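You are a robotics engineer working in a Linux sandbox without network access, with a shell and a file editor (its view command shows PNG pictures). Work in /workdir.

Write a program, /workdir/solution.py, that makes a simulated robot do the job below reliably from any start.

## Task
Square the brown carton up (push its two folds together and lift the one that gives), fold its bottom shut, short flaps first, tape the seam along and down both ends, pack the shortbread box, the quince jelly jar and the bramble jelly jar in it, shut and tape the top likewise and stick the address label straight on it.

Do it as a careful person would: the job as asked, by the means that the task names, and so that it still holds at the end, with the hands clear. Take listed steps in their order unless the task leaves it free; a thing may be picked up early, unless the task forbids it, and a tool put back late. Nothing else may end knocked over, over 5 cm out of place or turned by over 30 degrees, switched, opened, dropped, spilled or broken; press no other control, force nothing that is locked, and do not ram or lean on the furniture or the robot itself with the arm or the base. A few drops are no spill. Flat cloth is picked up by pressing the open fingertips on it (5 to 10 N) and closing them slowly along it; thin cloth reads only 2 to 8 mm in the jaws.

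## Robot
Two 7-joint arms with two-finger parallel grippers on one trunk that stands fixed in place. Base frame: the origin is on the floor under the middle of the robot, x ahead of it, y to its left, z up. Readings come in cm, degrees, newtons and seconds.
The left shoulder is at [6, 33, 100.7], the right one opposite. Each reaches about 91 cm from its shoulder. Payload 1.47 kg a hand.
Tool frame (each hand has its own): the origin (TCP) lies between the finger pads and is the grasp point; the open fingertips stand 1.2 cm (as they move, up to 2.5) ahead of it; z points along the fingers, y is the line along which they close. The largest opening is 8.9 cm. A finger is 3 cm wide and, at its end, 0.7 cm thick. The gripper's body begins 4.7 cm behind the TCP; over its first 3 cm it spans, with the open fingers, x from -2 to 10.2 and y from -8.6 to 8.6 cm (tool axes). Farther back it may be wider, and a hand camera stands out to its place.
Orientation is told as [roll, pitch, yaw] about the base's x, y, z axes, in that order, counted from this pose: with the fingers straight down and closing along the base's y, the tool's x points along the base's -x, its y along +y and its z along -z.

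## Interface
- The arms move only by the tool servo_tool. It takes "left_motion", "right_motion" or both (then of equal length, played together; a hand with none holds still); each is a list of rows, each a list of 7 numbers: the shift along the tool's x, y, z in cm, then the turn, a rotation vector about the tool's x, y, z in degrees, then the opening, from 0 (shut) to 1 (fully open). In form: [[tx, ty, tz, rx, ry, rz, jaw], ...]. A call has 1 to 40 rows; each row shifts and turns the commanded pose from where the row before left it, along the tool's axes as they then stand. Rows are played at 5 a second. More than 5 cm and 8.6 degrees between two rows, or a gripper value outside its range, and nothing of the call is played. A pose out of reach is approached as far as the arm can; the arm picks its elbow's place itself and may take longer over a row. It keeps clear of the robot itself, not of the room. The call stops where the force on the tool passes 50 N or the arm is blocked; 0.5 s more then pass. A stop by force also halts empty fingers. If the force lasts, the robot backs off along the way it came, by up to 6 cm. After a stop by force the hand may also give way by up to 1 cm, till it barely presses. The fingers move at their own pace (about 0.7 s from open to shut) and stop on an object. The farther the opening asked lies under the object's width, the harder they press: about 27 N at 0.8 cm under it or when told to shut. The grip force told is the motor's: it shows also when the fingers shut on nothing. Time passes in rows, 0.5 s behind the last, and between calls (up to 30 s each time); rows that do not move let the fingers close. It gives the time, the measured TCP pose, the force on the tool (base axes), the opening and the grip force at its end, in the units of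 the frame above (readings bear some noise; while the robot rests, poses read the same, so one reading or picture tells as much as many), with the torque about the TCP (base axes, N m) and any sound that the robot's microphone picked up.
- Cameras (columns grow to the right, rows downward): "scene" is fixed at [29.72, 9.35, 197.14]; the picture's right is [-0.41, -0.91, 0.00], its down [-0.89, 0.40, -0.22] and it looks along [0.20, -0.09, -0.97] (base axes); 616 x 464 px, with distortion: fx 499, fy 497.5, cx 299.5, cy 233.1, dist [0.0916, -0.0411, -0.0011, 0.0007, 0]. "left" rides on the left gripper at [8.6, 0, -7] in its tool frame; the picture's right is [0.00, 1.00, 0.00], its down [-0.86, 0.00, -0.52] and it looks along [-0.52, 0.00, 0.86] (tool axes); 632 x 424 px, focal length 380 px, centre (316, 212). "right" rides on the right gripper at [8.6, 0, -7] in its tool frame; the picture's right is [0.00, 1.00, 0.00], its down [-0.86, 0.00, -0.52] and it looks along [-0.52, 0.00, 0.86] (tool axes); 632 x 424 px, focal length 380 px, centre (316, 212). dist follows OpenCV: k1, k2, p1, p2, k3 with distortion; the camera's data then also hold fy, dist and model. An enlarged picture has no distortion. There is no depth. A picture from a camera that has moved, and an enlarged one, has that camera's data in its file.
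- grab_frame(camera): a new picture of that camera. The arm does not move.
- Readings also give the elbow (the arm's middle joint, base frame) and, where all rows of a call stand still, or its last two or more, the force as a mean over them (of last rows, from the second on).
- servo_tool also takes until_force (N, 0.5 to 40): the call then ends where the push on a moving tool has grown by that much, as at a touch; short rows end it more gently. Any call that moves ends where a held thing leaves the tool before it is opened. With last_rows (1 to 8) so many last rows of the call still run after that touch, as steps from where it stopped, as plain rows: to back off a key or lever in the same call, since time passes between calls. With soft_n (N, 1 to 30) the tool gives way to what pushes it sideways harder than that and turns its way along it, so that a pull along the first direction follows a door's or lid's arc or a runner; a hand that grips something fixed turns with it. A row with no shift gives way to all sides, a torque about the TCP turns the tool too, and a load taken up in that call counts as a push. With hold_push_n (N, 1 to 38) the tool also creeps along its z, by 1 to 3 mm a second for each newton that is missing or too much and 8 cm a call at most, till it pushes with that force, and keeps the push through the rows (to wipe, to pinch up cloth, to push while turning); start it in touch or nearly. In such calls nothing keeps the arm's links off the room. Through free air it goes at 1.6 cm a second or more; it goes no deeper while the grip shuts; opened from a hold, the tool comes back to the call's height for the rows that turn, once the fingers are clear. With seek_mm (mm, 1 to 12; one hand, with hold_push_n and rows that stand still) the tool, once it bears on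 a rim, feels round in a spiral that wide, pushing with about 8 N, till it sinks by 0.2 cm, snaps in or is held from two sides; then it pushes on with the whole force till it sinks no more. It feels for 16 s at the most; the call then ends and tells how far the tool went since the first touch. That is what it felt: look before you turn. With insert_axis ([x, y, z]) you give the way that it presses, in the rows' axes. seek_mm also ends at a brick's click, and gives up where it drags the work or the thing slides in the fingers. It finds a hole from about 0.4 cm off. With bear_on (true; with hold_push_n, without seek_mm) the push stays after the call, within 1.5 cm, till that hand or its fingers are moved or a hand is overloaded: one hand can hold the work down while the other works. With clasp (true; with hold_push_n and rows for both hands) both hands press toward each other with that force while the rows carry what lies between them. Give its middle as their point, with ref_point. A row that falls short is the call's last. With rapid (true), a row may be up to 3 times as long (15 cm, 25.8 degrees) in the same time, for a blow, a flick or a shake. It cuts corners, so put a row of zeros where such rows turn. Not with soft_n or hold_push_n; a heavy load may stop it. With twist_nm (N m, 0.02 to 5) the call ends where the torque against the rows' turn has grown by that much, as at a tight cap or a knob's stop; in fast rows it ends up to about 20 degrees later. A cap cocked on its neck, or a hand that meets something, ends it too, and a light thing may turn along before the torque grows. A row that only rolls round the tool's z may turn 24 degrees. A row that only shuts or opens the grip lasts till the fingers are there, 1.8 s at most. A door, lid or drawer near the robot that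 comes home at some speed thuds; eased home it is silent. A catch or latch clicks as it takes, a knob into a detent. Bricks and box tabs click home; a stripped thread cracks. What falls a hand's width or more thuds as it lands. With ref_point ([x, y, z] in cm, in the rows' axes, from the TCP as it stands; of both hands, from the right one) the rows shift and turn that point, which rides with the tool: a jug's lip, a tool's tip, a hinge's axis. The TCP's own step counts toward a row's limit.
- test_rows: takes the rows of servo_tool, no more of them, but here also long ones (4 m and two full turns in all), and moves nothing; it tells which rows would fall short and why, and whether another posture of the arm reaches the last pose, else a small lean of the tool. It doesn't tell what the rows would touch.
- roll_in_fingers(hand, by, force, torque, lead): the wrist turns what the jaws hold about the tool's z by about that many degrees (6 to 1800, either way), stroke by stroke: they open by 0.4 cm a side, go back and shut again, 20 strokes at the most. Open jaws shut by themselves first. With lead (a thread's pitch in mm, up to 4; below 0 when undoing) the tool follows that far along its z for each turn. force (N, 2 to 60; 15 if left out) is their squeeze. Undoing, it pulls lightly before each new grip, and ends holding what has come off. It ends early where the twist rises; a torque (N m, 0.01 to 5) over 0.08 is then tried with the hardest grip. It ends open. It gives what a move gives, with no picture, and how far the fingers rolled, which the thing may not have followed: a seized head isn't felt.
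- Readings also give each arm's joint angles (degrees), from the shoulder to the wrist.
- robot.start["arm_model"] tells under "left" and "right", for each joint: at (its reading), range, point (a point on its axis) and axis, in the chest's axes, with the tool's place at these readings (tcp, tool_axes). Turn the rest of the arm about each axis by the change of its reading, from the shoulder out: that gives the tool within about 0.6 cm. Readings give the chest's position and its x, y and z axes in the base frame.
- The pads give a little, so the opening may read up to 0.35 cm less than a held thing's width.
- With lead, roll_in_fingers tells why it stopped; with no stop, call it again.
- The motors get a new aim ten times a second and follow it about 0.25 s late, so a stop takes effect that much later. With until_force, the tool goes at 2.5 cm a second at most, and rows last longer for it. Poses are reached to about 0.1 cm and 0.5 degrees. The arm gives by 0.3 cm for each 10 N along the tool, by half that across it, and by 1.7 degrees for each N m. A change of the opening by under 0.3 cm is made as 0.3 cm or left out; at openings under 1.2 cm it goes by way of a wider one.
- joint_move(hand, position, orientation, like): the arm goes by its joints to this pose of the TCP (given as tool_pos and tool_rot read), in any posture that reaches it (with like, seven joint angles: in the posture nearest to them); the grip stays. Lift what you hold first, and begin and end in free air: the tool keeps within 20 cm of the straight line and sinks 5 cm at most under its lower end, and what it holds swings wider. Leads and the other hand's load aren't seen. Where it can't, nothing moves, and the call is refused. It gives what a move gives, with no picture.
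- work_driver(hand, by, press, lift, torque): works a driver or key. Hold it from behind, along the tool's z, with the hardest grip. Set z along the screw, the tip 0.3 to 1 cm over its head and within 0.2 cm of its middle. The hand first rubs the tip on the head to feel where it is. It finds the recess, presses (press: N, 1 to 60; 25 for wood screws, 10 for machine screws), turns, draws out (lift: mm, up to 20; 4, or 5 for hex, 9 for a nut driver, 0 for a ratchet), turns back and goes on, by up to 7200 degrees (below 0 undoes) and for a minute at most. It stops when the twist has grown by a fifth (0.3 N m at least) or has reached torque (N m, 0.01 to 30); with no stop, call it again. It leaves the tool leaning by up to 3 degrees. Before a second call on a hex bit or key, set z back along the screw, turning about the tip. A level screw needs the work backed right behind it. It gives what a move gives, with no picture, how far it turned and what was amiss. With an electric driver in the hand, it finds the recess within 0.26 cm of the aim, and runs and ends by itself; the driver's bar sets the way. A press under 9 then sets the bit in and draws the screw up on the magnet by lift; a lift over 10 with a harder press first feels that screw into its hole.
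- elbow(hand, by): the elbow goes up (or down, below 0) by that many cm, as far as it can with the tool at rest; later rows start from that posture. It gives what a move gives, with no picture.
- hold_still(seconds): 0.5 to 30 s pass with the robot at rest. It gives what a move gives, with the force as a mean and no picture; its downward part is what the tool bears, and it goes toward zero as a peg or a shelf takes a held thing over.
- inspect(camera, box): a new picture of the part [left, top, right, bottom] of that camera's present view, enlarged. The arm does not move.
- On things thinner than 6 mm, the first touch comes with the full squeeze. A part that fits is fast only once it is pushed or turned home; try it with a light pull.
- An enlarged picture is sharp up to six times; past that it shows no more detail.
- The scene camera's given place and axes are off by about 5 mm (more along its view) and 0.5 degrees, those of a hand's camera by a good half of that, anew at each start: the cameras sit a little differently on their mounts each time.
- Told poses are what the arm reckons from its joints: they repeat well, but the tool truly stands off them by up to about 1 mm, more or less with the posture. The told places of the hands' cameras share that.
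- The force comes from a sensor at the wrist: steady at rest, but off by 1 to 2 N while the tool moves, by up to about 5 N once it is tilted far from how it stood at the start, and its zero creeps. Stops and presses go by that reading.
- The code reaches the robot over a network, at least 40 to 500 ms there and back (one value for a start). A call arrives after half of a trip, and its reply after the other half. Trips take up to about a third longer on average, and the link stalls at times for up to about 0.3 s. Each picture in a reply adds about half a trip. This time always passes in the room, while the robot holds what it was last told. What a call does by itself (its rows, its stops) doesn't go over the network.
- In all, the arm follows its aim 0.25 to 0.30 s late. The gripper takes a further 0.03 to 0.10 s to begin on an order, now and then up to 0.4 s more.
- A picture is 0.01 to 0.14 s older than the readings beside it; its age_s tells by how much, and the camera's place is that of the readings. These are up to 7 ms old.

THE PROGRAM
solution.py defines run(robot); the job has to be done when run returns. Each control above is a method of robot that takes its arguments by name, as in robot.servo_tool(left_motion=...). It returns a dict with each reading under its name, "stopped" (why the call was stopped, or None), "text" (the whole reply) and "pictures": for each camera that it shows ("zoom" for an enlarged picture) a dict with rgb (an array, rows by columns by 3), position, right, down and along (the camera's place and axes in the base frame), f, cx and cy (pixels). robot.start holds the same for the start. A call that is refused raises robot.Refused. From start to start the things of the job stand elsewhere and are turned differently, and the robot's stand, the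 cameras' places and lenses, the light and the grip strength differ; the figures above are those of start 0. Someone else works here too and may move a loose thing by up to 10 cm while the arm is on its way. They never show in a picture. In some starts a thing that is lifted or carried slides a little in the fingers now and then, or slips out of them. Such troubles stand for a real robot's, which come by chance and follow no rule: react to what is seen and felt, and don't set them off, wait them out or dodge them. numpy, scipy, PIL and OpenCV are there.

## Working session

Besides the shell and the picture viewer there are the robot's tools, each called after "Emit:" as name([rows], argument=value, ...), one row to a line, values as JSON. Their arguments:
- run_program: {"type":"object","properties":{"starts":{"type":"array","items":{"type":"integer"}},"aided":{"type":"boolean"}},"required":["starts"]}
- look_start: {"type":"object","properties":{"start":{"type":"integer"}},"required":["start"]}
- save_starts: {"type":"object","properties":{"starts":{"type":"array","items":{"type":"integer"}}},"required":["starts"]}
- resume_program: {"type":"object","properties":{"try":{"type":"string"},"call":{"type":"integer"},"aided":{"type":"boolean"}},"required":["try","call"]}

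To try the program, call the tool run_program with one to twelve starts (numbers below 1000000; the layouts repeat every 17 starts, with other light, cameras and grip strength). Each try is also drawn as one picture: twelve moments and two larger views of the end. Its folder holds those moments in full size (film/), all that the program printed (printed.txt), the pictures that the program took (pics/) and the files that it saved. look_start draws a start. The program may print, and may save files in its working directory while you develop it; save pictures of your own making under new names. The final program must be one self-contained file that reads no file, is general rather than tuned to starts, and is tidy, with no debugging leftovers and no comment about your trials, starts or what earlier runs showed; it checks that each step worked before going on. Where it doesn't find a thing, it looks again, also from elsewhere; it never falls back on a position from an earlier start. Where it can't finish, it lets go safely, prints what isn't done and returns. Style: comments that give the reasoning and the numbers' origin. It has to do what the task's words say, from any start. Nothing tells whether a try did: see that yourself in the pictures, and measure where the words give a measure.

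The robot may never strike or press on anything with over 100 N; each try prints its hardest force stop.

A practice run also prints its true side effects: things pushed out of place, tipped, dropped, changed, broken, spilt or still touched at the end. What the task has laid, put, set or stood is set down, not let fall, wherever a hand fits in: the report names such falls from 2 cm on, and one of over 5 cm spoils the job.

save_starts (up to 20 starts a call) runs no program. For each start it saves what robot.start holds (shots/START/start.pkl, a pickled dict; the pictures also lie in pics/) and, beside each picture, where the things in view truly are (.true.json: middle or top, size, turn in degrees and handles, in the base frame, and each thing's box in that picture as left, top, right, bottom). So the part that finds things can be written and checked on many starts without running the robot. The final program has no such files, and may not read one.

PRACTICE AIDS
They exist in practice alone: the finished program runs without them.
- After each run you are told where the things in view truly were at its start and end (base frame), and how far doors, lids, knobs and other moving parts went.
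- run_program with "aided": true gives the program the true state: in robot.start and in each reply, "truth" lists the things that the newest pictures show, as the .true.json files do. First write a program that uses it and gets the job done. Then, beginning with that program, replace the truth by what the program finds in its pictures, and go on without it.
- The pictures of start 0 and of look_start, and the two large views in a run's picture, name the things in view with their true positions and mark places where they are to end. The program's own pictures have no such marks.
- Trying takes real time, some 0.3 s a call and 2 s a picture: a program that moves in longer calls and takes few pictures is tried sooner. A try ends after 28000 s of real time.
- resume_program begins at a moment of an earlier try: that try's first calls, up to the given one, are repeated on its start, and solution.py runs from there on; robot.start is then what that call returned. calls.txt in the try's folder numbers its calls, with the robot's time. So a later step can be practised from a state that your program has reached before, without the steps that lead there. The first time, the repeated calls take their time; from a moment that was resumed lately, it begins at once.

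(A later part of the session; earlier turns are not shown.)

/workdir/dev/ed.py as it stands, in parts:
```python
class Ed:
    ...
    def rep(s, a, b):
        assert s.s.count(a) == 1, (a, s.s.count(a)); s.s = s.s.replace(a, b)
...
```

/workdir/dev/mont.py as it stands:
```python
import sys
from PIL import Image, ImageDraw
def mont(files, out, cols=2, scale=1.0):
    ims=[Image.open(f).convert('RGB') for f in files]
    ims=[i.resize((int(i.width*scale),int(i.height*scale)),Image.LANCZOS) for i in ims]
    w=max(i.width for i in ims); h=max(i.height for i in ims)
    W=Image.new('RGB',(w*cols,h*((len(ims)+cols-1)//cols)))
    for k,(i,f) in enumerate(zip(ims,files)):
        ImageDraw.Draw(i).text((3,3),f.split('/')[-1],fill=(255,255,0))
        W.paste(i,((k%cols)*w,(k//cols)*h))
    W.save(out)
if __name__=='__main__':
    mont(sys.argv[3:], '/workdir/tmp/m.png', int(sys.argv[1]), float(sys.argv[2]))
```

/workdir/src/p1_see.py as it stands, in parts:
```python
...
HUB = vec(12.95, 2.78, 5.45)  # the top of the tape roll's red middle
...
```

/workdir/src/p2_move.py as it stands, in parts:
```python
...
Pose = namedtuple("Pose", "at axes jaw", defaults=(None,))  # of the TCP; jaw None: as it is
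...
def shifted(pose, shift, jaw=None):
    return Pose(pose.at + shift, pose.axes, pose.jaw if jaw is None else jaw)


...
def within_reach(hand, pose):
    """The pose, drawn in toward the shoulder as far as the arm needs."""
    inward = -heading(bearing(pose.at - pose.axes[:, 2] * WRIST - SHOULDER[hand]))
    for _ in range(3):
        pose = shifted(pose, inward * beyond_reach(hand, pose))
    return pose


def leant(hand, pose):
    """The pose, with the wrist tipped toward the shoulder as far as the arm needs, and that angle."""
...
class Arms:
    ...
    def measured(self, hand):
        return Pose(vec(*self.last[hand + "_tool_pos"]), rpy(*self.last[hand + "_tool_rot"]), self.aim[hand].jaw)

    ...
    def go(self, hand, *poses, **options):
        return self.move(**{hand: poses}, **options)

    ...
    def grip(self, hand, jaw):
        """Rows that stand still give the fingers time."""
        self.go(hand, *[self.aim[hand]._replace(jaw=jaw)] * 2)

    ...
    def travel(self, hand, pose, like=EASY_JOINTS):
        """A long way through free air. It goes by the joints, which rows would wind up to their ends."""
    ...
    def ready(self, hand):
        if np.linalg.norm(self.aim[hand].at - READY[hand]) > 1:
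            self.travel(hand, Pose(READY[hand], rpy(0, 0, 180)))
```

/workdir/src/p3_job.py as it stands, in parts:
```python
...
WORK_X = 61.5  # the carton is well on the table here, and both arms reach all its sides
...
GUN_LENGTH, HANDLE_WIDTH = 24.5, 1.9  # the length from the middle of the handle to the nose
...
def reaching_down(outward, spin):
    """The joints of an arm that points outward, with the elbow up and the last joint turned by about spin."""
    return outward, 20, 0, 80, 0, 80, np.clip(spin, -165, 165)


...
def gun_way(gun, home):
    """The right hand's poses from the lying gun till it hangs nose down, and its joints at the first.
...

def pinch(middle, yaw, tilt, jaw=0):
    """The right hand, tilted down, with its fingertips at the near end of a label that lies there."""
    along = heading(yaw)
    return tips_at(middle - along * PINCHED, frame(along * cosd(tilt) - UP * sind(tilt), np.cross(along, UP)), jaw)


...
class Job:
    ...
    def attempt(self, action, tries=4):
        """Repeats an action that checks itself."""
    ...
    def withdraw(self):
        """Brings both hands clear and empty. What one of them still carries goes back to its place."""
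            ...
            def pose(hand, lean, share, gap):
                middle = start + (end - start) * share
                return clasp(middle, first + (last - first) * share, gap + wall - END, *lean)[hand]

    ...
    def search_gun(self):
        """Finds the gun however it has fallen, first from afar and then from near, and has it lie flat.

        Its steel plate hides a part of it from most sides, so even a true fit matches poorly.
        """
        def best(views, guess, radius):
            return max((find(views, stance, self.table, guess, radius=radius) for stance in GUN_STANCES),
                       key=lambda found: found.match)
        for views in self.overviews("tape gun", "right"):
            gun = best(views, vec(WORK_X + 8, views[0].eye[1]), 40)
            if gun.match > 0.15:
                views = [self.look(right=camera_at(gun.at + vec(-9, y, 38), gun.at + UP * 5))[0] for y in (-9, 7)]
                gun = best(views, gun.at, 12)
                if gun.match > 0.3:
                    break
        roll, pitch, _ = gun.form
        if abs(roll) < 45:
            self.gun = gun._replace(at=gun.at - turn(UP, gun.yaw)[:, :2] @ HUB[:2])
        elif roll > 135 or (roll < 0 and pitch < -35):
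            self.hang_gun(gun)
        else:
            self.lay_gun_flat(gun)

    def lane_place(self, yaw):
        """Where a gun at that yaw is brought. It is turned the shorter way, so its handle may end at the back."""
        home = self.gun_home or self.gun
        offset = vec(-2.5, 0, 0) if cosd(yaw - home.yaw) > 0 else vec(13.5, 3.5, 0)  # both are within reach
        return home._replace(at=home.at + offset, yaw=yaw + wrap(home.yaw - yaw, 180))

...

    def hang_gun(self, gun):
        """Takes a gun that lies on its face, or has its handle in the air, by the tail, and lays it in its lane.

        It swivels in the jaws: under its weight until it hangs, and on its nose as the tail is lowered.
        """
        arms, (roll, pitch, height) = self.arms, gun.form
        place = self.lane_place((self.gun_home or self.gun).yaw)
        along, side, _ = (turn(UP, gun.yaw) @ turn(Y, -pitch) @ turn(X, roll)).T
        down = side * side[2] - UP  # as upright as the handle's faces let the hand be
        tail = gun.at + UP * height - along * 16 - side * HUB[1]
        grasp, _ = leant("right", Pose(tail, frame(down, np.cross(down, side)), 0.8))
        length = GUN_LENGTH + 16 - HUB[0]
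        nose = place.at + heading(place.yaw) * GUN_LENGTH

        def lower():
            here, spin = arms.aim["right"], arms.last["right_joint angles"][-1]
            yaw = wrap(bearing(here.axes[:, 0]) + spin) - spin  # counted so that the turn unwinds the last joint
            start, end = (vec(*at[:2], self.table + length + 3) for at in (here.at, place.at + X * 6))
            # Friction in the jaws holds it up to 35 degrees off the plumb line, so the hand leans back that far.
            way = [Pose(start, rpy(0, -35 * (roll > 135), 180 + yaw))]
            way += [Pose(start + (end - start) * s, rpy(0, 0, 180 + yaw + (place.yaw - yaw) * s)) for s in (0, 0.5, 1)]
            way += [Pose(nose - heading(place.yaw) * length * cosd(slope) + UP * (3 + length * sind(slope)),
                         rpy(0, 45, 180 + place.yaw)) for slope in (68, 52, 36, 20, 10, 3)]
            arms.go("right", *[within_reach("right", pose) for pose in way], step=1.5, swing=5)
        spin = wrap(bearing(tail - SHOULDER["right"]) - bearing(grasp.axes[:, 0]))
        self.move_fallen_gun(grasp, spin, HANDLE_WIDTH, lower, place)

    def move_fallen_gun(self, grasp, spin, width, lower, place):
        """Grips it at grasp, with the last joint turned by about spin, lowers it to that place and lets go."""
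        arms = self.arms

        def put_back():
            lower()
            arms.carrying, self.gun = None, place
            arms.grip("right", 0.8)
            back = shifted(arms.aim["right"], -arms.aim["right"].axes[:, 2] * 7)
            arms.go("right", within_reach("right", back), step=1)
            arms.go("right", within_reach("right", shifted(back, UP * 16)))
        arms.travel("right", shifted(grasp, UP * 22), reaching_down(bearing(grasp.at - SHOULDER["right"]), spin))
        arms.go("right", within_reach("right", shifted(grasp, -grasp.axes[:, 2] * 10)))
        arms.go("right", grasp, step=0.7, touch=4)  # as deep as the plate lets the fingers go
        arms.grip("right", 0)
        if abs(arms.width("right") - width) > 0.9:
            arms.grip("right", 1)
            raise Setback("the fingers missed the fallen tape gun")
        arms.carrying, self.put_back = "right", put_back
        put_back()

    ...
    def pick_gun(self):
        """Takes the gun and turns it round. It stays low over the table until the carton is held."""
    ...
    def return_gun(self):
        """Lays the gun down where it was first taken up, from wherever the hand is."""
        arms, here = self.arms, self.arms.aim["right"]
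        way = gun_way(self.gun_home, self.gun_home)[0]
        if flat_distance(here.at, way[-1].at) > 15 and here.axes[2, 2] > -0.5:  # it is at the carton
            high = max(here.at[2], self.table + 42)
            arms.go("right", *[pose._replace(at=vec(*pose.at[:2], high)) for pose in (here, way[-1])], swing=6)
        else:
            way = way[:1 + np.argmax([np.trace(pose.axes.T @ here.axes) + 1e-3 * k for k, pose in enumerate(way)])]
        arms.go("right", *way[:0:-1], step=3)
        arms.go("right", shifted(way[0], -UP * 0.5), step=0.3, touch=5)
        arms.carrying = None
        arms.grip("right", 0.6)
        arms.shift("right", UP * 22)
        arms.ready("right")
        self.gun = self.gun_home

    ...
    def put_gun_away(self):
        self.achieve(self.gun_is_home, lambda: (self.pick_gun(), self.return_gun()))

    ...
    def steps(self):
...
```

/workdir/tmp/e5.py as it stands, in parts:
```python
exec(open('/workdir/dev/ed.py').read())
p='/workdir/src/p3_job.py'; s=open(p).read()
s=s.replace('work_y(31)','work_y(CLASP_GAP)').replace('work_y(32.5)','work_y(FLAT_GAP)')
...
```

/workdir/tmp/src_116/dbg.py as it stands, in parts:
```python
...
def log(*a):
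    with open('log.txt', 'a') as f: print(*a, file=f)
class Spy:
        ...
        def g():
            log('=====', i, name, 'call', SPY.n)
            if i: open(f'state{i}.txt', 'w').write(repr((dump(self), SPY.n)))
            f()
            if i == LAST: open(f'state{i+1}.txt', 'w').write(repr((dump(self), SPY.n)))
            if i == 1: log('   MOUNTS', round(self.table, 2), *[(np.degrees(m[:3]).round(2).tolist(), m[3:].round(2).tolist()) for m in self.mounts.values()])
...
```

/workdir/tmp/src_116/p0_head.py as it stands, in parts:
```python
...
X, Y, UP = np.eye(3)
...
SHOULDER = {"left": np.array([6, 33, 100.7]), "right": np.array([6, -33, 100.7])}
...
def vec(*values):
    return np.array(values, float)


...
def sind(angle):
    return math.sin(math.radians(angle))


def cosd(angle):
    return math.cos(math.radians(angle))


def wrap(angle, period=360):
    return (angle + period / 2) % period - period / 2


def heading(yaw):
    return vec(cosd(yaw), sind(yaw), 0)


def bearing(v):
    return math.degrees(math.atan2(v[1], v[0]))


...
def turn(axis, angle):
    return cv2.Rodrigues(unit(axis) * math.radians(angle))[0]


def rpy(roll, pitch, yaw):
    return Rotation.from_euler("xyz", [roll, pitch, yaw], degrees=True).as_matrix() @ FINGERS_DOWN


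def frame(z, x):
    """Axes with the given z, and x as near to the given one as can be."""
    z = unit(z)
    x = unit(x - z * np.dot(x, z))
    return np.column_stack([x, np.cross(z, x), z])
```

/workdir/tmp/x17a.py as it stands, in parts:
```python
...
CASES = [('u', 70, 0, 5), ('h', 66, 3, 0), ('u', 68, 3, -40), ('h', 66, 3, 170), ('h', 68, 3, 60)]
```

```bash
cd /workdir; src/lg 122 160 500 j | grep -v PIC | cut -c1-200 | head -20; python dev/mont.py 3 0.6 $(ls runs/122_start213/v1[67]*.png | tail -9)
```

```text
160 [326] W:2167 R 59.7,-26.6,83.9 F -0,-0,0 w5.3 j -7,23,15,110,-8,48,-173
161 [328] W:2167 R 59.8,-26.6,76.8 F 0,-0,0 w5.3 j -6,31,14,112,-11,39,-171
162 [330] run:2170 R 59.8,-26.6,76.8 F -1,-1,2 w2.2 j -6,31,14,112,-11,39,-171
164 [332] W:2167 R 60.1,-26.6,83.9 F -0,-0,-4 w2.2 j -8,24,16,109,-8,48,-173
166 [334] W:2167 R 61.2,-26.5,90.7 F -0,0,-2 w2.2 j -9,20,18,103,-7,57,-174
168 [337] W:2167 R 62.9,-26.4,96.3 F 0,-0,-2 w2.2 j -8,20,18,92,-6,68,-174
170 [339] W:2167 R 65.1,-26.2,100.7 F -0,0,-3 w2.2 j -7,25,18,79,-7,77,-174
172 [340] W:2167 R 66.9,-26.1,102.8 F -0,0,0 w0.0 j -8,20,18,86,-7,66,-174 stopped in row 3 (right hand): the held thing left the tool
!! the right hand lost what it held
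```

View /workdir/tmp/m.png

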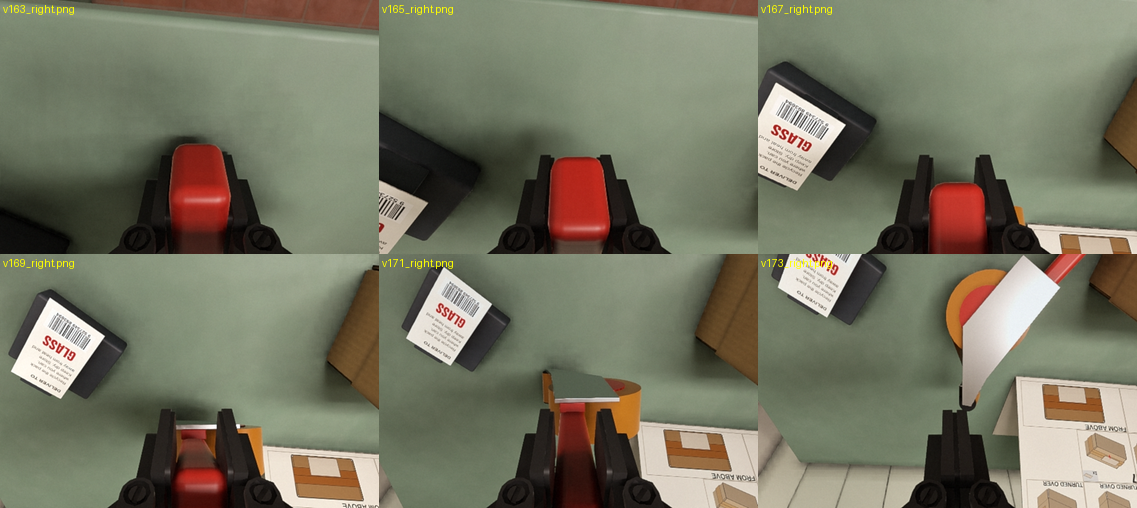

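```bash
cd /workdir; python - <<'EOF'
exec(open('/workdir/dev/ed.py').read())
s = open('/workdir/src/p3_job.py').read()
a = s.index('    def hang_gun'); b = s.index('    def move_fallen_gun')
s = s[:a] + '''    def lower_gun_by_tail(self, gun):
        """Takes a gun that has its handle in the air end-on, turns it as it hangs, and lays it in its lane.

        Its nose rests on the table as the tail sinks, and it swivels in the jaws by the last 30 degrees.
        """
        arms, (roll, pitch, height) = self.arms, gun.form
        place = self.lane_place((self.gun_home or self.gun).yaw)
        along, side, face = (turn(UP, gun.yaw) @ turn(Y, -pitch) @ turn(X, roll)).T
        held = 16  # behind the hub; the tail then stays 2 cm short of the hand's body
        grasp, _ = leant("right", Pose(gun.at + UP * height - along * held - side * HUB[1], frame(along, face), 0.8))
        nose, length = place.at + heading(place.yaw) * GUN_LENGTH, GUN_LENGTH - HUB[0] + held

        def lower():
            here, spin = arms.aim["right"], arms.last["right_joint angles"][-1]
            yaw = wrap(bearing(here.axes[:, 0]) + spin) - spin  # counted so that the turn unwinds the last joint
            start, end = (vec(*at[:2], self.table + length + 3) for at in (here.at, place.at + X * 6))
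            way = [Pose(start + (end - start) * s, rpy(0, 0, 180 + yaw + (place.yaw - yaw) * s)) for s in (0, 0.5, 1)]
            way += [Pose(nose - heading(place.yaw) * length * cosd(slope) + UP * (3 + length * sind(slope)),
                         rpy(0, min(60, 90 - slope), 180 + place.yaw)) for slope in (72, 58, 44, 30, 15, 1)]
            arms.go("right", *[within_reach("right", pose) for pose in way], step=1.5, swing=5)
        spin = wrap(bearing(grasp.at - SHOULDER["right"]) - bearing(face))
        self.move_fallen_gun(grasp, spin, HANDLE_WIDTH, lower, place)

    def stand_gun_on_edge(self, gun):
        """Takes up a gun that lies on its face in the usual way, and gives it the first quarter turn.

        The hand ends nearly level, so it slants out over the table's front edge, between the carton
        and the label. The gun rights itself from 20 degrees, and its lowered tail keeps it off its nose.
        """
        arms, home = self.arms, self.gun_home or self.gun
        way, joints = gun_way(gun._replace(at=gun.at - turn(UP, gun.yaw) @ (HUB * (1, -1, 0))), home)
        axes = frame(heading(45) * cosd(20) - UP * sind(20), heading(135) * cosd(12) - UP * sind(12))
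        end = Pose(vec(WORK_X, home.at[1] + 5, self.table + 5), axes)
        way[-2:] = shifted(end, UP * 16), shifted(end, UP * 5)

        def lower():
            arms.go("right", *way[nearest_turn(way, arms.aim["right"]):], step=3)
            arms.go("right", end, step=0.4, touch=4)
        self.move_fallen_gun(way[0], joints[-1], HANDLE_WIDTH, lower, home)

''' + s[b:]
open('/workdir/src/p3_job.py', 'w').write(s)
with Ed('p3_job.py') as rep:
    rep('''        elif roll > 135 or (roll < 0 and pitch < -35):
            self.hang_gun(gun)
''', '''        elif roll > 135:
            self.stand_gun_on_edge(gun)
        elif roll < 0 and pitch < -35:
            self.lower_gun_by_tail(gun)
''')
    rep('''            way = way[:1 + np.argmax([np.trace(pose.axes.T @ here.axes) + 1e-3 * k for k, pose in enumerate(way)])]
''', '''            way = way[:1 + nearest_turn(way, here)]
''')
    rep('''def pinch(middle''', '''def nearest_turn(way, here):
    """The number of the pose that is turned most like here; of equal ones, the last."""
    return int(np.argmax([np.trace(pose.axes.T @ here.axes) + 1e-3 * k for k, pose in enumerate(way)]))


def pinch(middle''')
EOF
awk 'length>120' src/p*.py
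cat > src/x17.py <<'EOF'
def run(robot):
    global SPY
    SPY = Spy(robot); job = Job(SPY); job.steps(); arms = job.arms
    job.withdraw()
    L = 27.55
    def W(*poses, **kw): arms.go("right", *[within_reach("right", p) for p in poses], **kw)
    def release():
        arms.carrying = None
        arms.grip("right", 0.7); W(shifted(arms.aim["right"], -arms.aim["right"].axes[:, 2] * 7), step=1); W(shifted(arms.aim["right"], UP * 14)); arms.ready("right")
    def hang(hub, yaw_x, sign):
        """flat -> handle up (face to the robot) -> end-on grip with tool x = sign * face -> hanging with tool x along yaw_x"""
        job.pick_gun(); p = gun_way(job.gun_home, job.gun_home)[0][-2]
        R = p.axes @ turn(UP, 42); out = p.axes[:, 2]; h = np.cross(UP, out)
        q = Pose(vec(66, job.gun_home.at[1] - 2, job.table + 14), R)
        W(p, shifted(q, UP * 8), shifted(q, UP * 3), step=2); W(shifted(q, -UP), step=.4, touch=3); at = arms.measured("right").at; release()
        along = -R[:, 0]; tail = at - along * 6.05; g = Pose(tail, frame(along, -out * sign), 0.8)
        arms.travel("right", shifted(g, UP * 16), reaching_down(5, wrap(5 - bearing(g.axes[:, 0]) + (20 if yaw_x > 0 else -20)) - (20 if yaw_x > 0 else -20)))
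        W(shifted(g, -along * 9)); W(g, step=1); arms.grip("right", 0); arms.carrying = "right"
        j7 = arms.last["right_joint angles"][-1]; y0 = wrap(bearing(g.axes[:, 0]) + j7) - j7
        a, b = vec(*(tail + h * 8)[:2], job.table + L + 3), vec(min(hub[0], 66), hub[1], job.table + L + 3)
        W(*[Pose(a + (b - a) * s, rpy(0, 0, 180 + y0 + (yaw_x - y0) * s)) for s in (0, .3, .6, 1)], step=1.5, swing=5)
    def face_down(x, dy, yaw):
        hub = vec(x, job.gun_home.at[1] + dy, job.table); hang(hub, yaw, -1); nose = hub + heading(yaw) * 11.5
        W(*[Pose(nose - heading(yaw) * L * cosd(s) + UP * (3 + L * sind(s)), rpy(0, min(60, 90 - s), 180 + yaw)) for s in (72, 58, 44, 30, 15, 1)], step=1.5, swing=5); release()
    def handle_up(x, dy, yaw):
        hub = vec(x, job.gun_home.at[1] + dy, job.table); hang(hub, wrap(yaw - 90 - 10) + 10, -1)
        ax = np.cross(UP, heading(yaw)); R = arms.aim["right"].axes
        t = hub - heading(yaw) * 8.6 + UP * 19.3
        W(Pose(t + UP * 8 + heading(yaw) * 4, turn(ax, -20) @ R), Pose(t + UP * 2, turn(ax, -42) @ R), step=1.5, swing=5)
        W(Pose(t - UP, turn(ax, -42) @ R), step=0.4, touch=3); release()
    for kind, *case in CASES:
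        try:
            job.attempt(job.find_gun); job.gun_home = job.gun_home or job.gun
            log('==== make', kind, case)
            (face_down if kind == 'u' else handle_up)(*case)
        except Setback as e:
            log('==== emulation trouble', e); print('emulation trouble', case); break
        log('==== case', kind, case)
        try: job.put_gun_away(); log('==== ok', np.round(job.gun.at - job.gun_home.at, 1), round(job.gun.yaw - job.gun_home.yaw))
        except Failed as e: print('FAILED', case, e); log('==== FAILED', e); break
        job.withdraw()
EOF
cp src/x17.py tmp/x17a.py; echo "CASES = [('h', 66, 3, 0), ('u', 70, 0, 5), ('u', 68, 3, -40), ('h', 62, 3, 170), ('h', 68, 3, 60)]" >> tmp/x17a.py; src/mk from=116:213:3 ../tmp/x17a.py
```

```text
116_start213 call 156
```

Emit:
resume_program(try="116_start213", call=156)

```text
start 213: the program ran to its end; ended at 984 s after 267 calls; force stops 0; side effects: parcel gun on the floor; picture: runs/123_start213/film.png
truly, at the start (base frame, cm): brown carton middle [63.1, 8.6, 74.2], turned -84.0 degrees; shortbread box middle [75.5, 30.1, 76.2], turned -141.0 degrees; brown carton inside top [59.2, 8.2, 80.3], turned -84.0 degrees; quince jelly jar middle [63.8, 24.5, 77.0], turned -90.0 degrees; bramble jelly jar middle [60.6, 37.9, 77.0], turned -154.0 degrees; address label middle [65.4, -40.3, 81.5], turned -126.0 degrees; brown carton back bottom flap middle [56.8, -4.1, 75.0], turned to 0.0 degrees (shut 90.0, open 0.0); brown carton back wall middle [64.4, -3.3, 75.0], turned to 178.0 degrees (shut 90.0, open 0.0); brown carton left bottom flap middle [55.5, 12.4, 74.8], turned to 0.0 degrees (shut 90.0, open 0.0); brown carton front bottom flap middle [55.5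, 7.8, 74.2], turned to 0.0 degrees (shut 90.0, open 0.0); brown carton left wall middle [62.7, 13.1, 74.8], turned to 2.0 degrees (shut 90.0, open 0.0); brown carton back top flap middle [72.0, -2.5, 75.0], turned to 0.0 degrees (shut 90.0, open 0.0); red tape gun middle [71.9, -23.8, 76.9], turned 5.0 degrees; brown carton left top flap middle [69.9, 13.8, 74.8], turned to 0.0 degrees (shut 90.0, open 0.0)
truly, at the end (base frame, cm): brown carton middle [55.2, 9.9, 84.6], turned -101.0 degrees; shortbread box middle [75.5, 30.1, 76.2], turned -141.0 degrees; quince jelly jar middle [69.0, 39.9, 77.0], turned -90.0 degrees; bramble jelly jar middle [60.6, 37.9, 77.0], turned -154.0 degrees; address label middle [65.4, -40.3, 81.5], turned -126.0 degrees; brown carton left bottom flap middle [62.6, 16.0, 89.0], turned to 87.2 degrees (shut 90.0, open 0.0); brown carton left wall middle [63.3, 19.0, 84.6], turned to 88.3 degrees (shut 90.0, open 0.0); brown carton front bottom flap middle [57.4, 9.5, 91.3], turned to 47.3 degrees (shut 90.0, open 0.0); brown carton back bottom flap middle [64.8, 7.6, 91.1], turned to 51.8 degrees (shut 90.0, open 0.0); brown carton left top flap middle [63.3, 19.0, 77.4], turned to 0.0 degrees (shut 90.0, open 0.0); label stand middle [67.6, -41.9, 77.7], turned -126.0 degrees; brown carton back wall middle [67.2, 7.1, 84.6], turned to 91.7 degrees (shut 90.0, open 0.0); brown carton right bottom flap middle [59.8, 1.0, 89.0], turned to 87.6 degrees (shut 90.0, open 0.0); brown carton front top flap middle [55.2, 9.9, 77.0], turned to 0.9 degrees (shut 90.0, open 0.0); brown carton right top flap middle [59.1, -2.0, 77.4], turned to 0.0 degrees (shut 90.0, open 0.0)
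truly, parts that move: brown carton back bottom flap turns from 90 (shut) to 0 (open) degrees: 0 at the start, 0 to 52.1 on the way, 51.8 at the end; brown carton back wall turns from 90 (shut) to 0 (open) degrees: 178 at the start, 91.7 to 178 on the way, 91.7 at the end; brown carton left bottom flap turns from 90 (shut) to 0 (open) degrees: 0 at the start, 0 to 87.3 on the way, 87.2 at the end; brown carton front bottom flap turns from 90 (shut) to 0 (open) degrees: 0 at the start, 0 to 47.5 on the way, 47.3 at the end; brown carton left wall turns from 90 (shut) to 0 (open) degrees: 2 at the start, 2 to 88.3 on the way, 88.3 at the end; brown carton back top flap turns from 90 (shut) to 0 (open) degrees: 0 at the start, -0.1 to 0 on the way, -0.1 at the end; brown carton left top flap turns from 90 (shut) to 0 (open) degrees: 0 at the start, 0 to 0 on the way, 0 at the end; brown carton right bottom flap turns from 90 (shut) to 0 (open) degrees: 87.6 at the start, 87.6 to 87.6 on the way, 87.6 at the end
FAILED [62, 3, 170] the tape gun is not to be seen
```

```bash
cd /workdir; src/lg 123 150 900 j | grep -E "====|!!|lower|put_back|move_fallen|reach|thud|REFUSED|left the" | cut -c1-170 | head -70
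```

```text
==== make h [66, 3, 0]
==== case h [66, 3, 0]
198 [419] move_fallen_gun:1639 R 57.5,-23.6,115.3 F 0,-0,0 w8.9 j 40,-20,-23,122,-30,40,-61
199 [420] move_fallen_gun:1639 R 57.5,-23.7,115.3 F -0,-0,0 w7.2 j 40,-20,-23,122,-30,40,-61
200 [421] move_fallen_gun:1640 R 50.9,-23.7,100.9 F -0,0,0 w7.2 j 28,-26,-17,149,-48,20,-42
201 [426] move_fallen_gun:1641 R 57.6,-23.8,93.3 F -0,0,0 w7.2 j 19,-2,-15,139,-67,4,-23
202 [428] move_fallen_gun:1642 R 57.6,-23.8,93.3 F 0,-1,1 w2.2 j 19,-2,-15,139,-67,4,-23
203 [436] lower:1607 R 69.0,-25.6,99.5 F -0,-0,-4 w2.2 j 41,13,-36,113,16,23,-9
204 [441] lower:1607 R 57.2,-26.8,77.9 F -2,-0,7 w2.2 j -4,45,13,145,6,-71,-10
205 [443] put_back:1635 R 57.2,-26.8,77.9 F -0,-0,0 w7.1 j -4,45,13,145,6,-71,-10
206 [445] put_back:1637 R 51.1,-27.2,81.0 F -0,-0,0 w7.1 j -5,36,15,159,7,-74,-8
207 [446] put_back:1638 R 51.1,-27.3,96.9 F -0,-0,0 w7.1 j -7,-13,16,167,3,-34,3
==== ok [-2.  -0.1  0. ] -1
==== make u [70, 0, 5]
==== case u [70, 0, 5]
251 [559] move_fallen_gun:1639 R 60.0,-26.8,99.1 F -0,0,0 w8.8 j -17,15,26,96,-7,71,-175
252 [561] move_fallen_gun:1639 R 60.0,-26.8,99.1 F -0,0,0 w5.4 j -17,15,26,96,-7,71,-175
253 [562] move_fallen_gun:1640 R 60.0,-26.8,87.2 F -0,0,0 w5.4 j -13,21,22,107,-10,53,-173
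254 [567] move_fallen_gun:1641 R 59.9,-26.9,77.1 F -0,0,0 w5.4 j -11,32,19,111,-15,40,-169
255 [568] move_fallen_gun:1642 R 60.0,-26.9,77.1 F 0,-1,-0 w2.2 j -11,32,19,111,-15,40,-169
256 [577] lower:1624 R 68.8,-20.5,97.7 F -0,0,-4 w2.2 j -26,25,41,131,7,-38,-35
257 [582] lower:1624 R 61.5,-21.4,83.9 F -0,-0,-4 w2.2 j -31,48,21,125,-64,-52,-100
258 [584] lower:1625 R 61.6,-21.4,80.5 F 0,-1,-2 w2.2 j -29,54,19,123,-62,-54,-105 stopped in row 12 (right hand): the force on the tool changed by as much as was asked; 
259 [586] put_back:1635 R 61.5,-21.5,80.4 F 0,-0,-1 w7.1 j -29,54,19,122,-62,-54,-104
260 [588] put_back:1637 R 56.9,-26.1,82.8 F 0,-1,-1 w7.1 j -35,46,16,131,-69,-58,-102
261 [590] put_back:1638 R 56.9,-26.2,98.8 F -0,-0,-0 w7.1 j -38,19,18,131,-82,-56,-70
274 [624] move_fallen_gun:1639 R 60.1,-25.9,103.7 F -0,-0,0 w8.9 j 62,62,-105,84,63,106,176
275 [626] move_fallen_gun:1640 R 60.0,-25.9,91.8 F -0,-0,0 w8.9 j 68,72,-98,99,71,95,171
276 [630] move_fallen_gun:1641 R 60.1,-25.9,82.2 F -0,-0,1 w8.9 j 69,77,-90,104,78,86,170 stopped in row 15 (right hand): the force on the tool changed by as much as was 
277 [632] move_fallen_gun:1642 R 60.1,-25.9,82.4 F 0,0,3 w5.8 j 69,77,-90,104,78,86,169
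278 [638] lower:1581 R 66.1,-18.9,84.6 F -1,0,-4 w5.8 j 23,73,-65,46,83,116,128
279 [640] lower:1582 R 67.5,-18.8,82.0 F -2,1,-3 w5.8 j 6,84,-57,14,85,115,142 right hand out of reach, approached as far as the arm can: row 10 (row 10: the arm is stret
280 [642] put_back:1635 R 67.6,-18.8,82.0 F 0,-1,0 w7.1 j 4,85,-56,11,86,115,142
281 [644] put_back:1637 R 65.6,-22.1,87.5 F -0,0,0 w7.1 j -6,85,-53,-4,86,122,149
282 [644] put_back:1638 R 65.6,-22.2,87.5 F -0,-0,0 w7.1 j -6,85,-53,-4,86,122,149 right hand out of reach, approached as far as the arm can: row 1 (row 1: joint 4 at its
283 [646] put_back:1638 R 64.9,-22.0,90.7 F -1,0,0 w7.1 j -6,82,-55,-4,89,124,151 right hand out of reach, approached as far as the arm can: row 2 (row 2: joint 4 at its 
284 [646] put_back:1638 R 64.3,-22.2,92.8 F -1,-0,0 w7.1 j -6,80,-54,-4,88,126,152 right hand out of reach, approached as far as the arm can: row 1 (row 1: joint 4 at its
!!  Setback the arm met something or fell short ['move_fallen_gun:1647', 'put_back:1638', 'go:581', 'move:571']
==== ok [ 0.1 -0.   0. ] 0
==== make u [68, 3, -40]
==== case u [68, 3, -40]
349 [808] move_fallen_gun:1639 R 67.6,-14.9,103.7 F -0,-0,0 w8.9 j 44,54,-72,48,52,102,121
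350 [810] move_fallen_gun:1640 R 70.9,-14.1,91.8 F -0,-0,0 w8.9 j 44,64,-69,54,57,91,120
351 [814] move_fallen_gun:1641 R 70.8,-14.0,81.8 F -1,-0,0 w8.9 j 48,69,-65,63,59,79,116
352 [816] move_fallen_gun:1642 R 70.8,-14.0,81.8 F -0,-0,0 w5.8 j 48,69,-65,63,59,79,116
353 [821] lower:1581 R 74.5,-18.0,84.7 F -0,-0,-4 w5.8 j 38,59,-57,79,89,75,165
354 [824] lower:1582 R 74.7,-18.1,81.6 F -0,-0,-3 w5.8 j 38,62,-56,79,92,73,163 stopped in row 10 (right hand): the force on the tool changed by as much as was asked; the
355 [825] put_back:1635 R 74.5,-18.1,81.6 F -1,-1,-0 w7.1 j 38,62,-56,79,92,73,162
356 [827] put_back:1637 R 73.0,-22.0,87.1 F -1,0,-0 w7.1 j 38,54,-59,84,86,78,162
357 [829] put_back:1638 R 73.0,-22.2,103.1 F -0,-0,-0 w7.1 j 36,46,-66,72,79,89,175
374 [870] fetch_gun:1684 R 73.3,-21.8,88.1 F -1,-0,0 w4.9 j 5,44,6,68,-2,63,-28 stopped in row 3 (right hand): the held thing left the tool
!!  Setback the tape gun is out of its lane ['attempt:873', 'gun_is_home:1893', 'find_gun:1527']
==== ok [-2.6  0.3  0. ] -3
==== make h [62, 3, 170]
405 [943] release:2191 R 56.6,-25.8,92.4 F -1,-0,0 w6.2 j -6,52,19,50,-0,119,-69 heard: thud, thud
==== case h [62, 3, 170]
==== FAILED the tape gun is not to be seen
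```

```bash
cd /workdir; src/lg 123 306 385 j | grep -vE "FIT gun|PIC|search_gun|overviews" | cut -c1-150 | head -60; grep -E "PIC.*(overviews|search_gun)" runs/123_start213/log.txt | awk '{print $3}' | tr '\n' ' '
```

```text
306 [706] find_gun:1519 R 61.5,-26.5,97.2 F -0,-0,0 w5.3 j -4,17,13,95,-4,69,-175
307 [707] find_gun:1519 R 61.5,-26.5,97.2 F -0,-0,0 w8.9 j -4,17,13,95,-4,69,-175
   FIT red lv5.0 [] -> [62.81, -26.43] 4.4 [] m1.00
309 [712] gun_is_home:1894 R 55.0,-31.0,106.0 F -0,0,0 w8.9 j 3,2,-1,99,-0,79,2
==== ok [ 0.1 -0.   0. ] 0
310 [716] find_gun:1519 R 61.6,-26.5,97.2 F -0,0,0 w8.9 j -5,18,14,94,-4,69,-175
   FIT red lv5.0 [] -> [62.82, -26.45] 4.3 [] m1.00
==== make u [68, 3, -40]
312 [717] find_gun:1519 R 61.6,-26.5,97.2 F -0,-0,0 w8.9 j -5,18,14,94,-4,69,-175
   FIT red lv5.0 [] -> [62.79, -26.43] 4.3 [] m1.00
314 [720] pick_gun:1695 R 65.7,-26.3,84.1 F -0,-0,0 w5.3 j -2,33,10,94,-7,54,-174
315 [723] pick_gun:1696 R 65.7,-26.2,77.1 F -0,-0,0 w5.3 j -4,40,12,96,-11,46,-171
316 [725] pick_gun:1697 R 65.6,-26.2,77.1 F -1,-0,0 w2.2 j -4,40,12,96,-11,46,-171
   HANDLE [2.54, -2.12, 8.7] None
318 [733] pick_gun:1703 R 70.0,-20.5,98.2 F -0,-0,-4 w2.2 j -24,24,44,126,23,-32,-32
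   HANDLE [-4.65, -1.93, 7.77] None
320 [737] W:2188 R 66.1,-28.4,91.2 F 0,-1,2 w1.8 j -43,63,48,131,-22,-75,4
321 [738] W:2188 R 66.0,-28.4,91.2 F -0,-0,0 w0.0 j -43,62,48,131,-22,-75,4 stopped in row 2 (right hand): the force on the tool changed by as much as
322 [739] release:2191 R 66.0,-28.4,91.2 F -0,-0,0 w6.2 j -43,62,48,131,-22,-75,4
323 [742] W:2188 R 59.2,-29.9,91.1 F -0,-0,0 w6.2 j -48,58,46,144,-25,-83,3
324 [743] W:2188 R 59.1,-29.8,105.2 F 0,-1,0 w6.2 j -66,29,68,152,-13,-68,20
325 [746] release:2191 R 55.0,-31.0,106.1 F -0,-0,0 w6.2 j -2,2,4,99,-0,78,3
326 [748] hang:2199 R 63.4,-31.4,111.8 F -0,-0,-1 w6.2 j -24,38,19,49,29,108,-14
327 [750] hang:2199 R 63.4,-31.4,111.8 F -1,-0,0 w7.1 j -24,38,19,49,29,108,-14
328 [751] W:2188 R 65.5,-37.4,102.4 F -1,0,0 w7.1 j -27,45,17,51,26,104,-23
329 [753] W:2188 R 66.8,-32.3,95.8 F -1,-0,0 w7.1 j -24,44,17,64,27,91,-25
330 [755] hang:2200 R 66.8,-32.4,95.8 F -1,-0,0 w0.0 j -24,44,17,64,27,91,-25
331 [760] W:2188 R 66.0,-23.4,104.6 F -0,-0,0 w0.0 j 7,28,3,66,-1,86,50
332 [766] W:2188 R 55.7,-13.0,77.5 F -0,-0,1 w0.0 j 42,34,-1,118,-82,59,147
333 [768] release:2191 R 55.7,-13.1,77.5 F -0,-0,0 w6.2 j 42,34,-1,118,-82,59,147
334 [770] W:2188 R 51.1,-9.1,81.0 F -0,-0,0 w6.2 j 46,28,3,120,-75,65,145
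335 [771] W:2188 R 51.1,-9.2,95.1 F -0,-0,0 w6.2 j 46,10,4,121,-67,71,128
336 [774] release:2191 R 55.0,-31.0,106.0 F -0,-0,0 w6.2 j 13,2,-11,99,0,79,2
==== case u [68, 3, -40]
337 [779] find_gun:1519 R 61.6,-26.5,97.1 F -0,-0,0 w6.2 j -1,17,9,94,-3,68,-176
338 [780] find_gun:1519 R 61.6,-26.5,97.1 F -0,-0,0 w8.9 j -1,17,9,94,-3,68,-176
   FIT red lv5.0 [] -> [57.51, -28.67] 6.9 [] m0.15
349 [808] move_fallen_gun:1639 R 67.6,-14.9,103.7 F -0,-0,0 w8.9 j 44,54,-72,48,52,102,121
350 [810] move_fallen_gun:1640 R 70.9,-14.1,91.8 F -0,-0,0 w8.9 j 44,64,-69,54,57,91,120
351 [814] move_fallen_gun:1641 R 70.8,-14.0,81.8 F -1,-0,0 w8.9 j 48,69,-65,63,59,79,116
352 [816] move_fallen_gun:1642 R 70.8,-14.0,81.8 F -0,-0,0 w5.8 j 48,69,-65,63,59,79,116
353 [821] lower:1581 R 74.5,-18.0,84.7 F -0,-0,-4 w5.8 j 38,59,-57,79,89,75,165
354 [824] lower:1582 R 74.7,-18.1,81.6 F -0,-0,-3 w5.8 j 38,62,-56,79,92,73,163 stopped in row 10 (right hand): the force on the tool changed by as mu
355 [825] put_back:1635 R 74.5,-18.1,81.6 F -1,-1,-0 w7.1 j 38,62,-56,79,92,73,162
356 [827] put_back:1637 R 73.0,-22.0,87.1 F -1,0,-0 w7.1 j 38,54,-59,84,86,78,162
357 [829] put_back:1638 R 73.0,-22.2,103.1 F -0,-0,-0 w7.1 j 36,46,-66,72,79,89,175
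358 [836] find_gun:1519 R 59.0,-26.6,97.1 F -0,0,0 w7.1 j -7,13,16,101,-4,67,-176
359 [838] find_gun:1519 R 59.0,-26.6,97.1 F -0,0,0 w8.9 j -7,13,16,101,-4,67,-176
   FIT red lv5.0 [] -> [61.04, -17.55] -23.4 [] m0.92
361 [843] fetch_gun:1662 R 65.1,-22.7,98.6 F -0,-0,0 w8.9 j -31,7,36,128,-47,1,53
363 [846] fetch_gun:1662 R 55.0,-31.0,106.1 F -1,-0,1 w8.9 j -3,2,6,99,-0,79,3
   FIT red lv5.0 [] -> [60.94, -17.63] -22.5 [] m0.93
364 [849] fetch_gun:1680 R 72.3,-20.4,101.9 F -0,-0,0 w8.9 j 11,41,-1,51,1,83,0
365 [850] fetch_gun:1680 R 72.3,-20.4,101.9 F -0,-0,0 w4.9 j 11,41,-1,51,0,83,-0
366 [858] fetch_gun:1681 R 75.2,-19.7,82.9 F -1,0,0 w4.9 j 11,52,-1,63,0,59,-0
367 [859] fetch_gun:1682 R 75.2,-19.7,82.3 F -1,-0,0 w4.9 j 11,53,-1,63,0,59,-0
368 [860] fetch_gun:1682 R 75.1,-19.7,81.8 F -0,-0,1 w4.9 j 11,53,-1,64,0,58,-0
369 [861] fetch_gun:1682 R 75.1,-19.7,81.8 F -3,-1,6 w4.9 j 11,53,-0,64,0,58,-0
370 [862] fetch_gun:1682 R 75.3,-19.7,81.8 F -2,-0,11 w4.9 j 11,54,-0,63,1,59,-0
371 [863] fetch_gun:1682 R 75.3,-19.7,81.8 F -3,-1,13 w5.0 j 11,54,-0,63,1,59,-0
v190_right v193_right v196_right v243_right v246_right v249_right v266_right v269_right v272_right v341_right v344_right v347_right v413_right v416_right v419_right v422_right 
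```

```bash
cd /workdir; python dev/mont.py 3 0.65 $(grep -E "PIC.*overviews" runs/123_start213/log.txt | awk '{print "runs/123_start213/" $3 ".png"}' | head -6)
```

```text
(no output)
```

View /workdir/tmp/m.png

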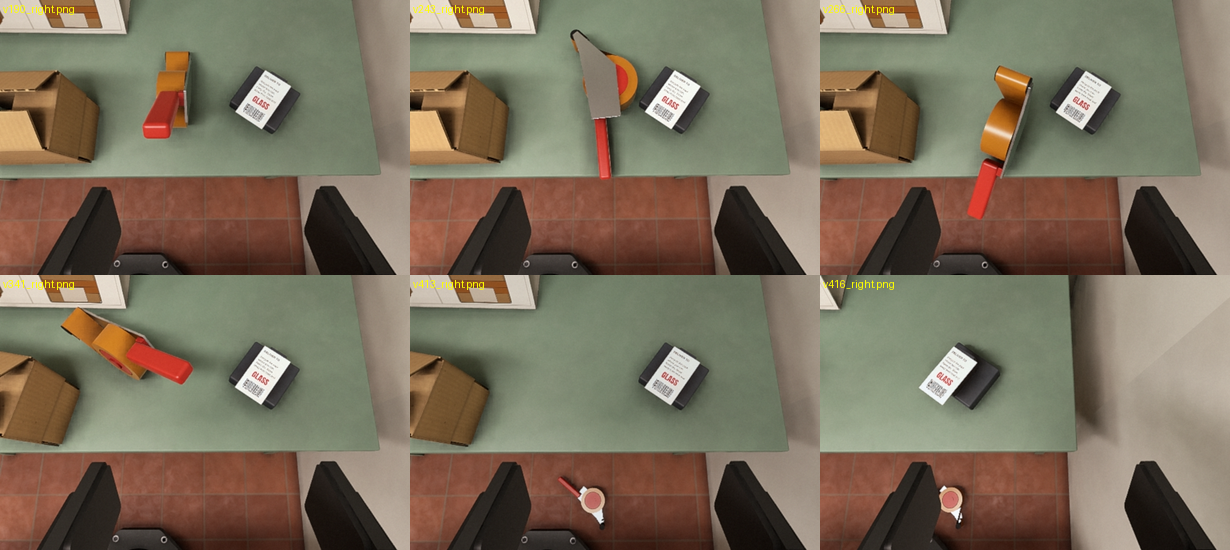

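```bash
cd /workdir && ls src && wc -l src/p*.py && awk 'length>120' src/p*.py | head && cat src/mk
```

```text
dbg.py
gl
lg
mk
p0_head.py
p1_see.py
p2_move.py
p3_job.py
sm
x1.py
x10.py
x11.py
x12.py
x13.py
x14.py
x15.py
x16.py
x17.py
x18.py
x2.py
x3.py
x4.py
x5.py
x6.py
x7.py
x8.py
x9.py
    85 src/p0_head.py
   329 src/p1_see.py
   228 src/p2_move.py
  1453 src/p3_job.py
  2095 total
#!/usr/bin/env python3
"""mk [final] | mk [last=N] [from=RUNDIR:N] [extra.py]"""
import sys, os, glob, py_compile
os.chdir('/workdir/src')
s = ''.join(open(f).read() for f in sorted(glob.glob('p[0-9]_*.py')))
if 'final' not in sys.argv:
    cfg = ''; extra = ''
    for a in sys.argv[1:]:
        if a.startswith('last='): cfg += f'LAST = {a[5:]}\n'
        elif a.startswith('from='):
            *d, n = a[5:].split(':'); d = glob.glob('/workdir/runs/' + ('_start'.join(d) if len(d) > 1 else d[0] + '*'))[0]; st = open(f'{d}/state{n}.txt').read()
            cfg += f'FIRST = {n}\nSTATE = {st}\n'; print(os.path.basename(d), 'call', eval(st)[1])
        else: extra += open(a).read()
    s += open('dbg.py').read().replace('#CONFIG\n', cfg) + extra
open('/workdir/solution.py', 'w').write(s); py_compile.compile('/workdir/solution.py', doraise=True)
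```

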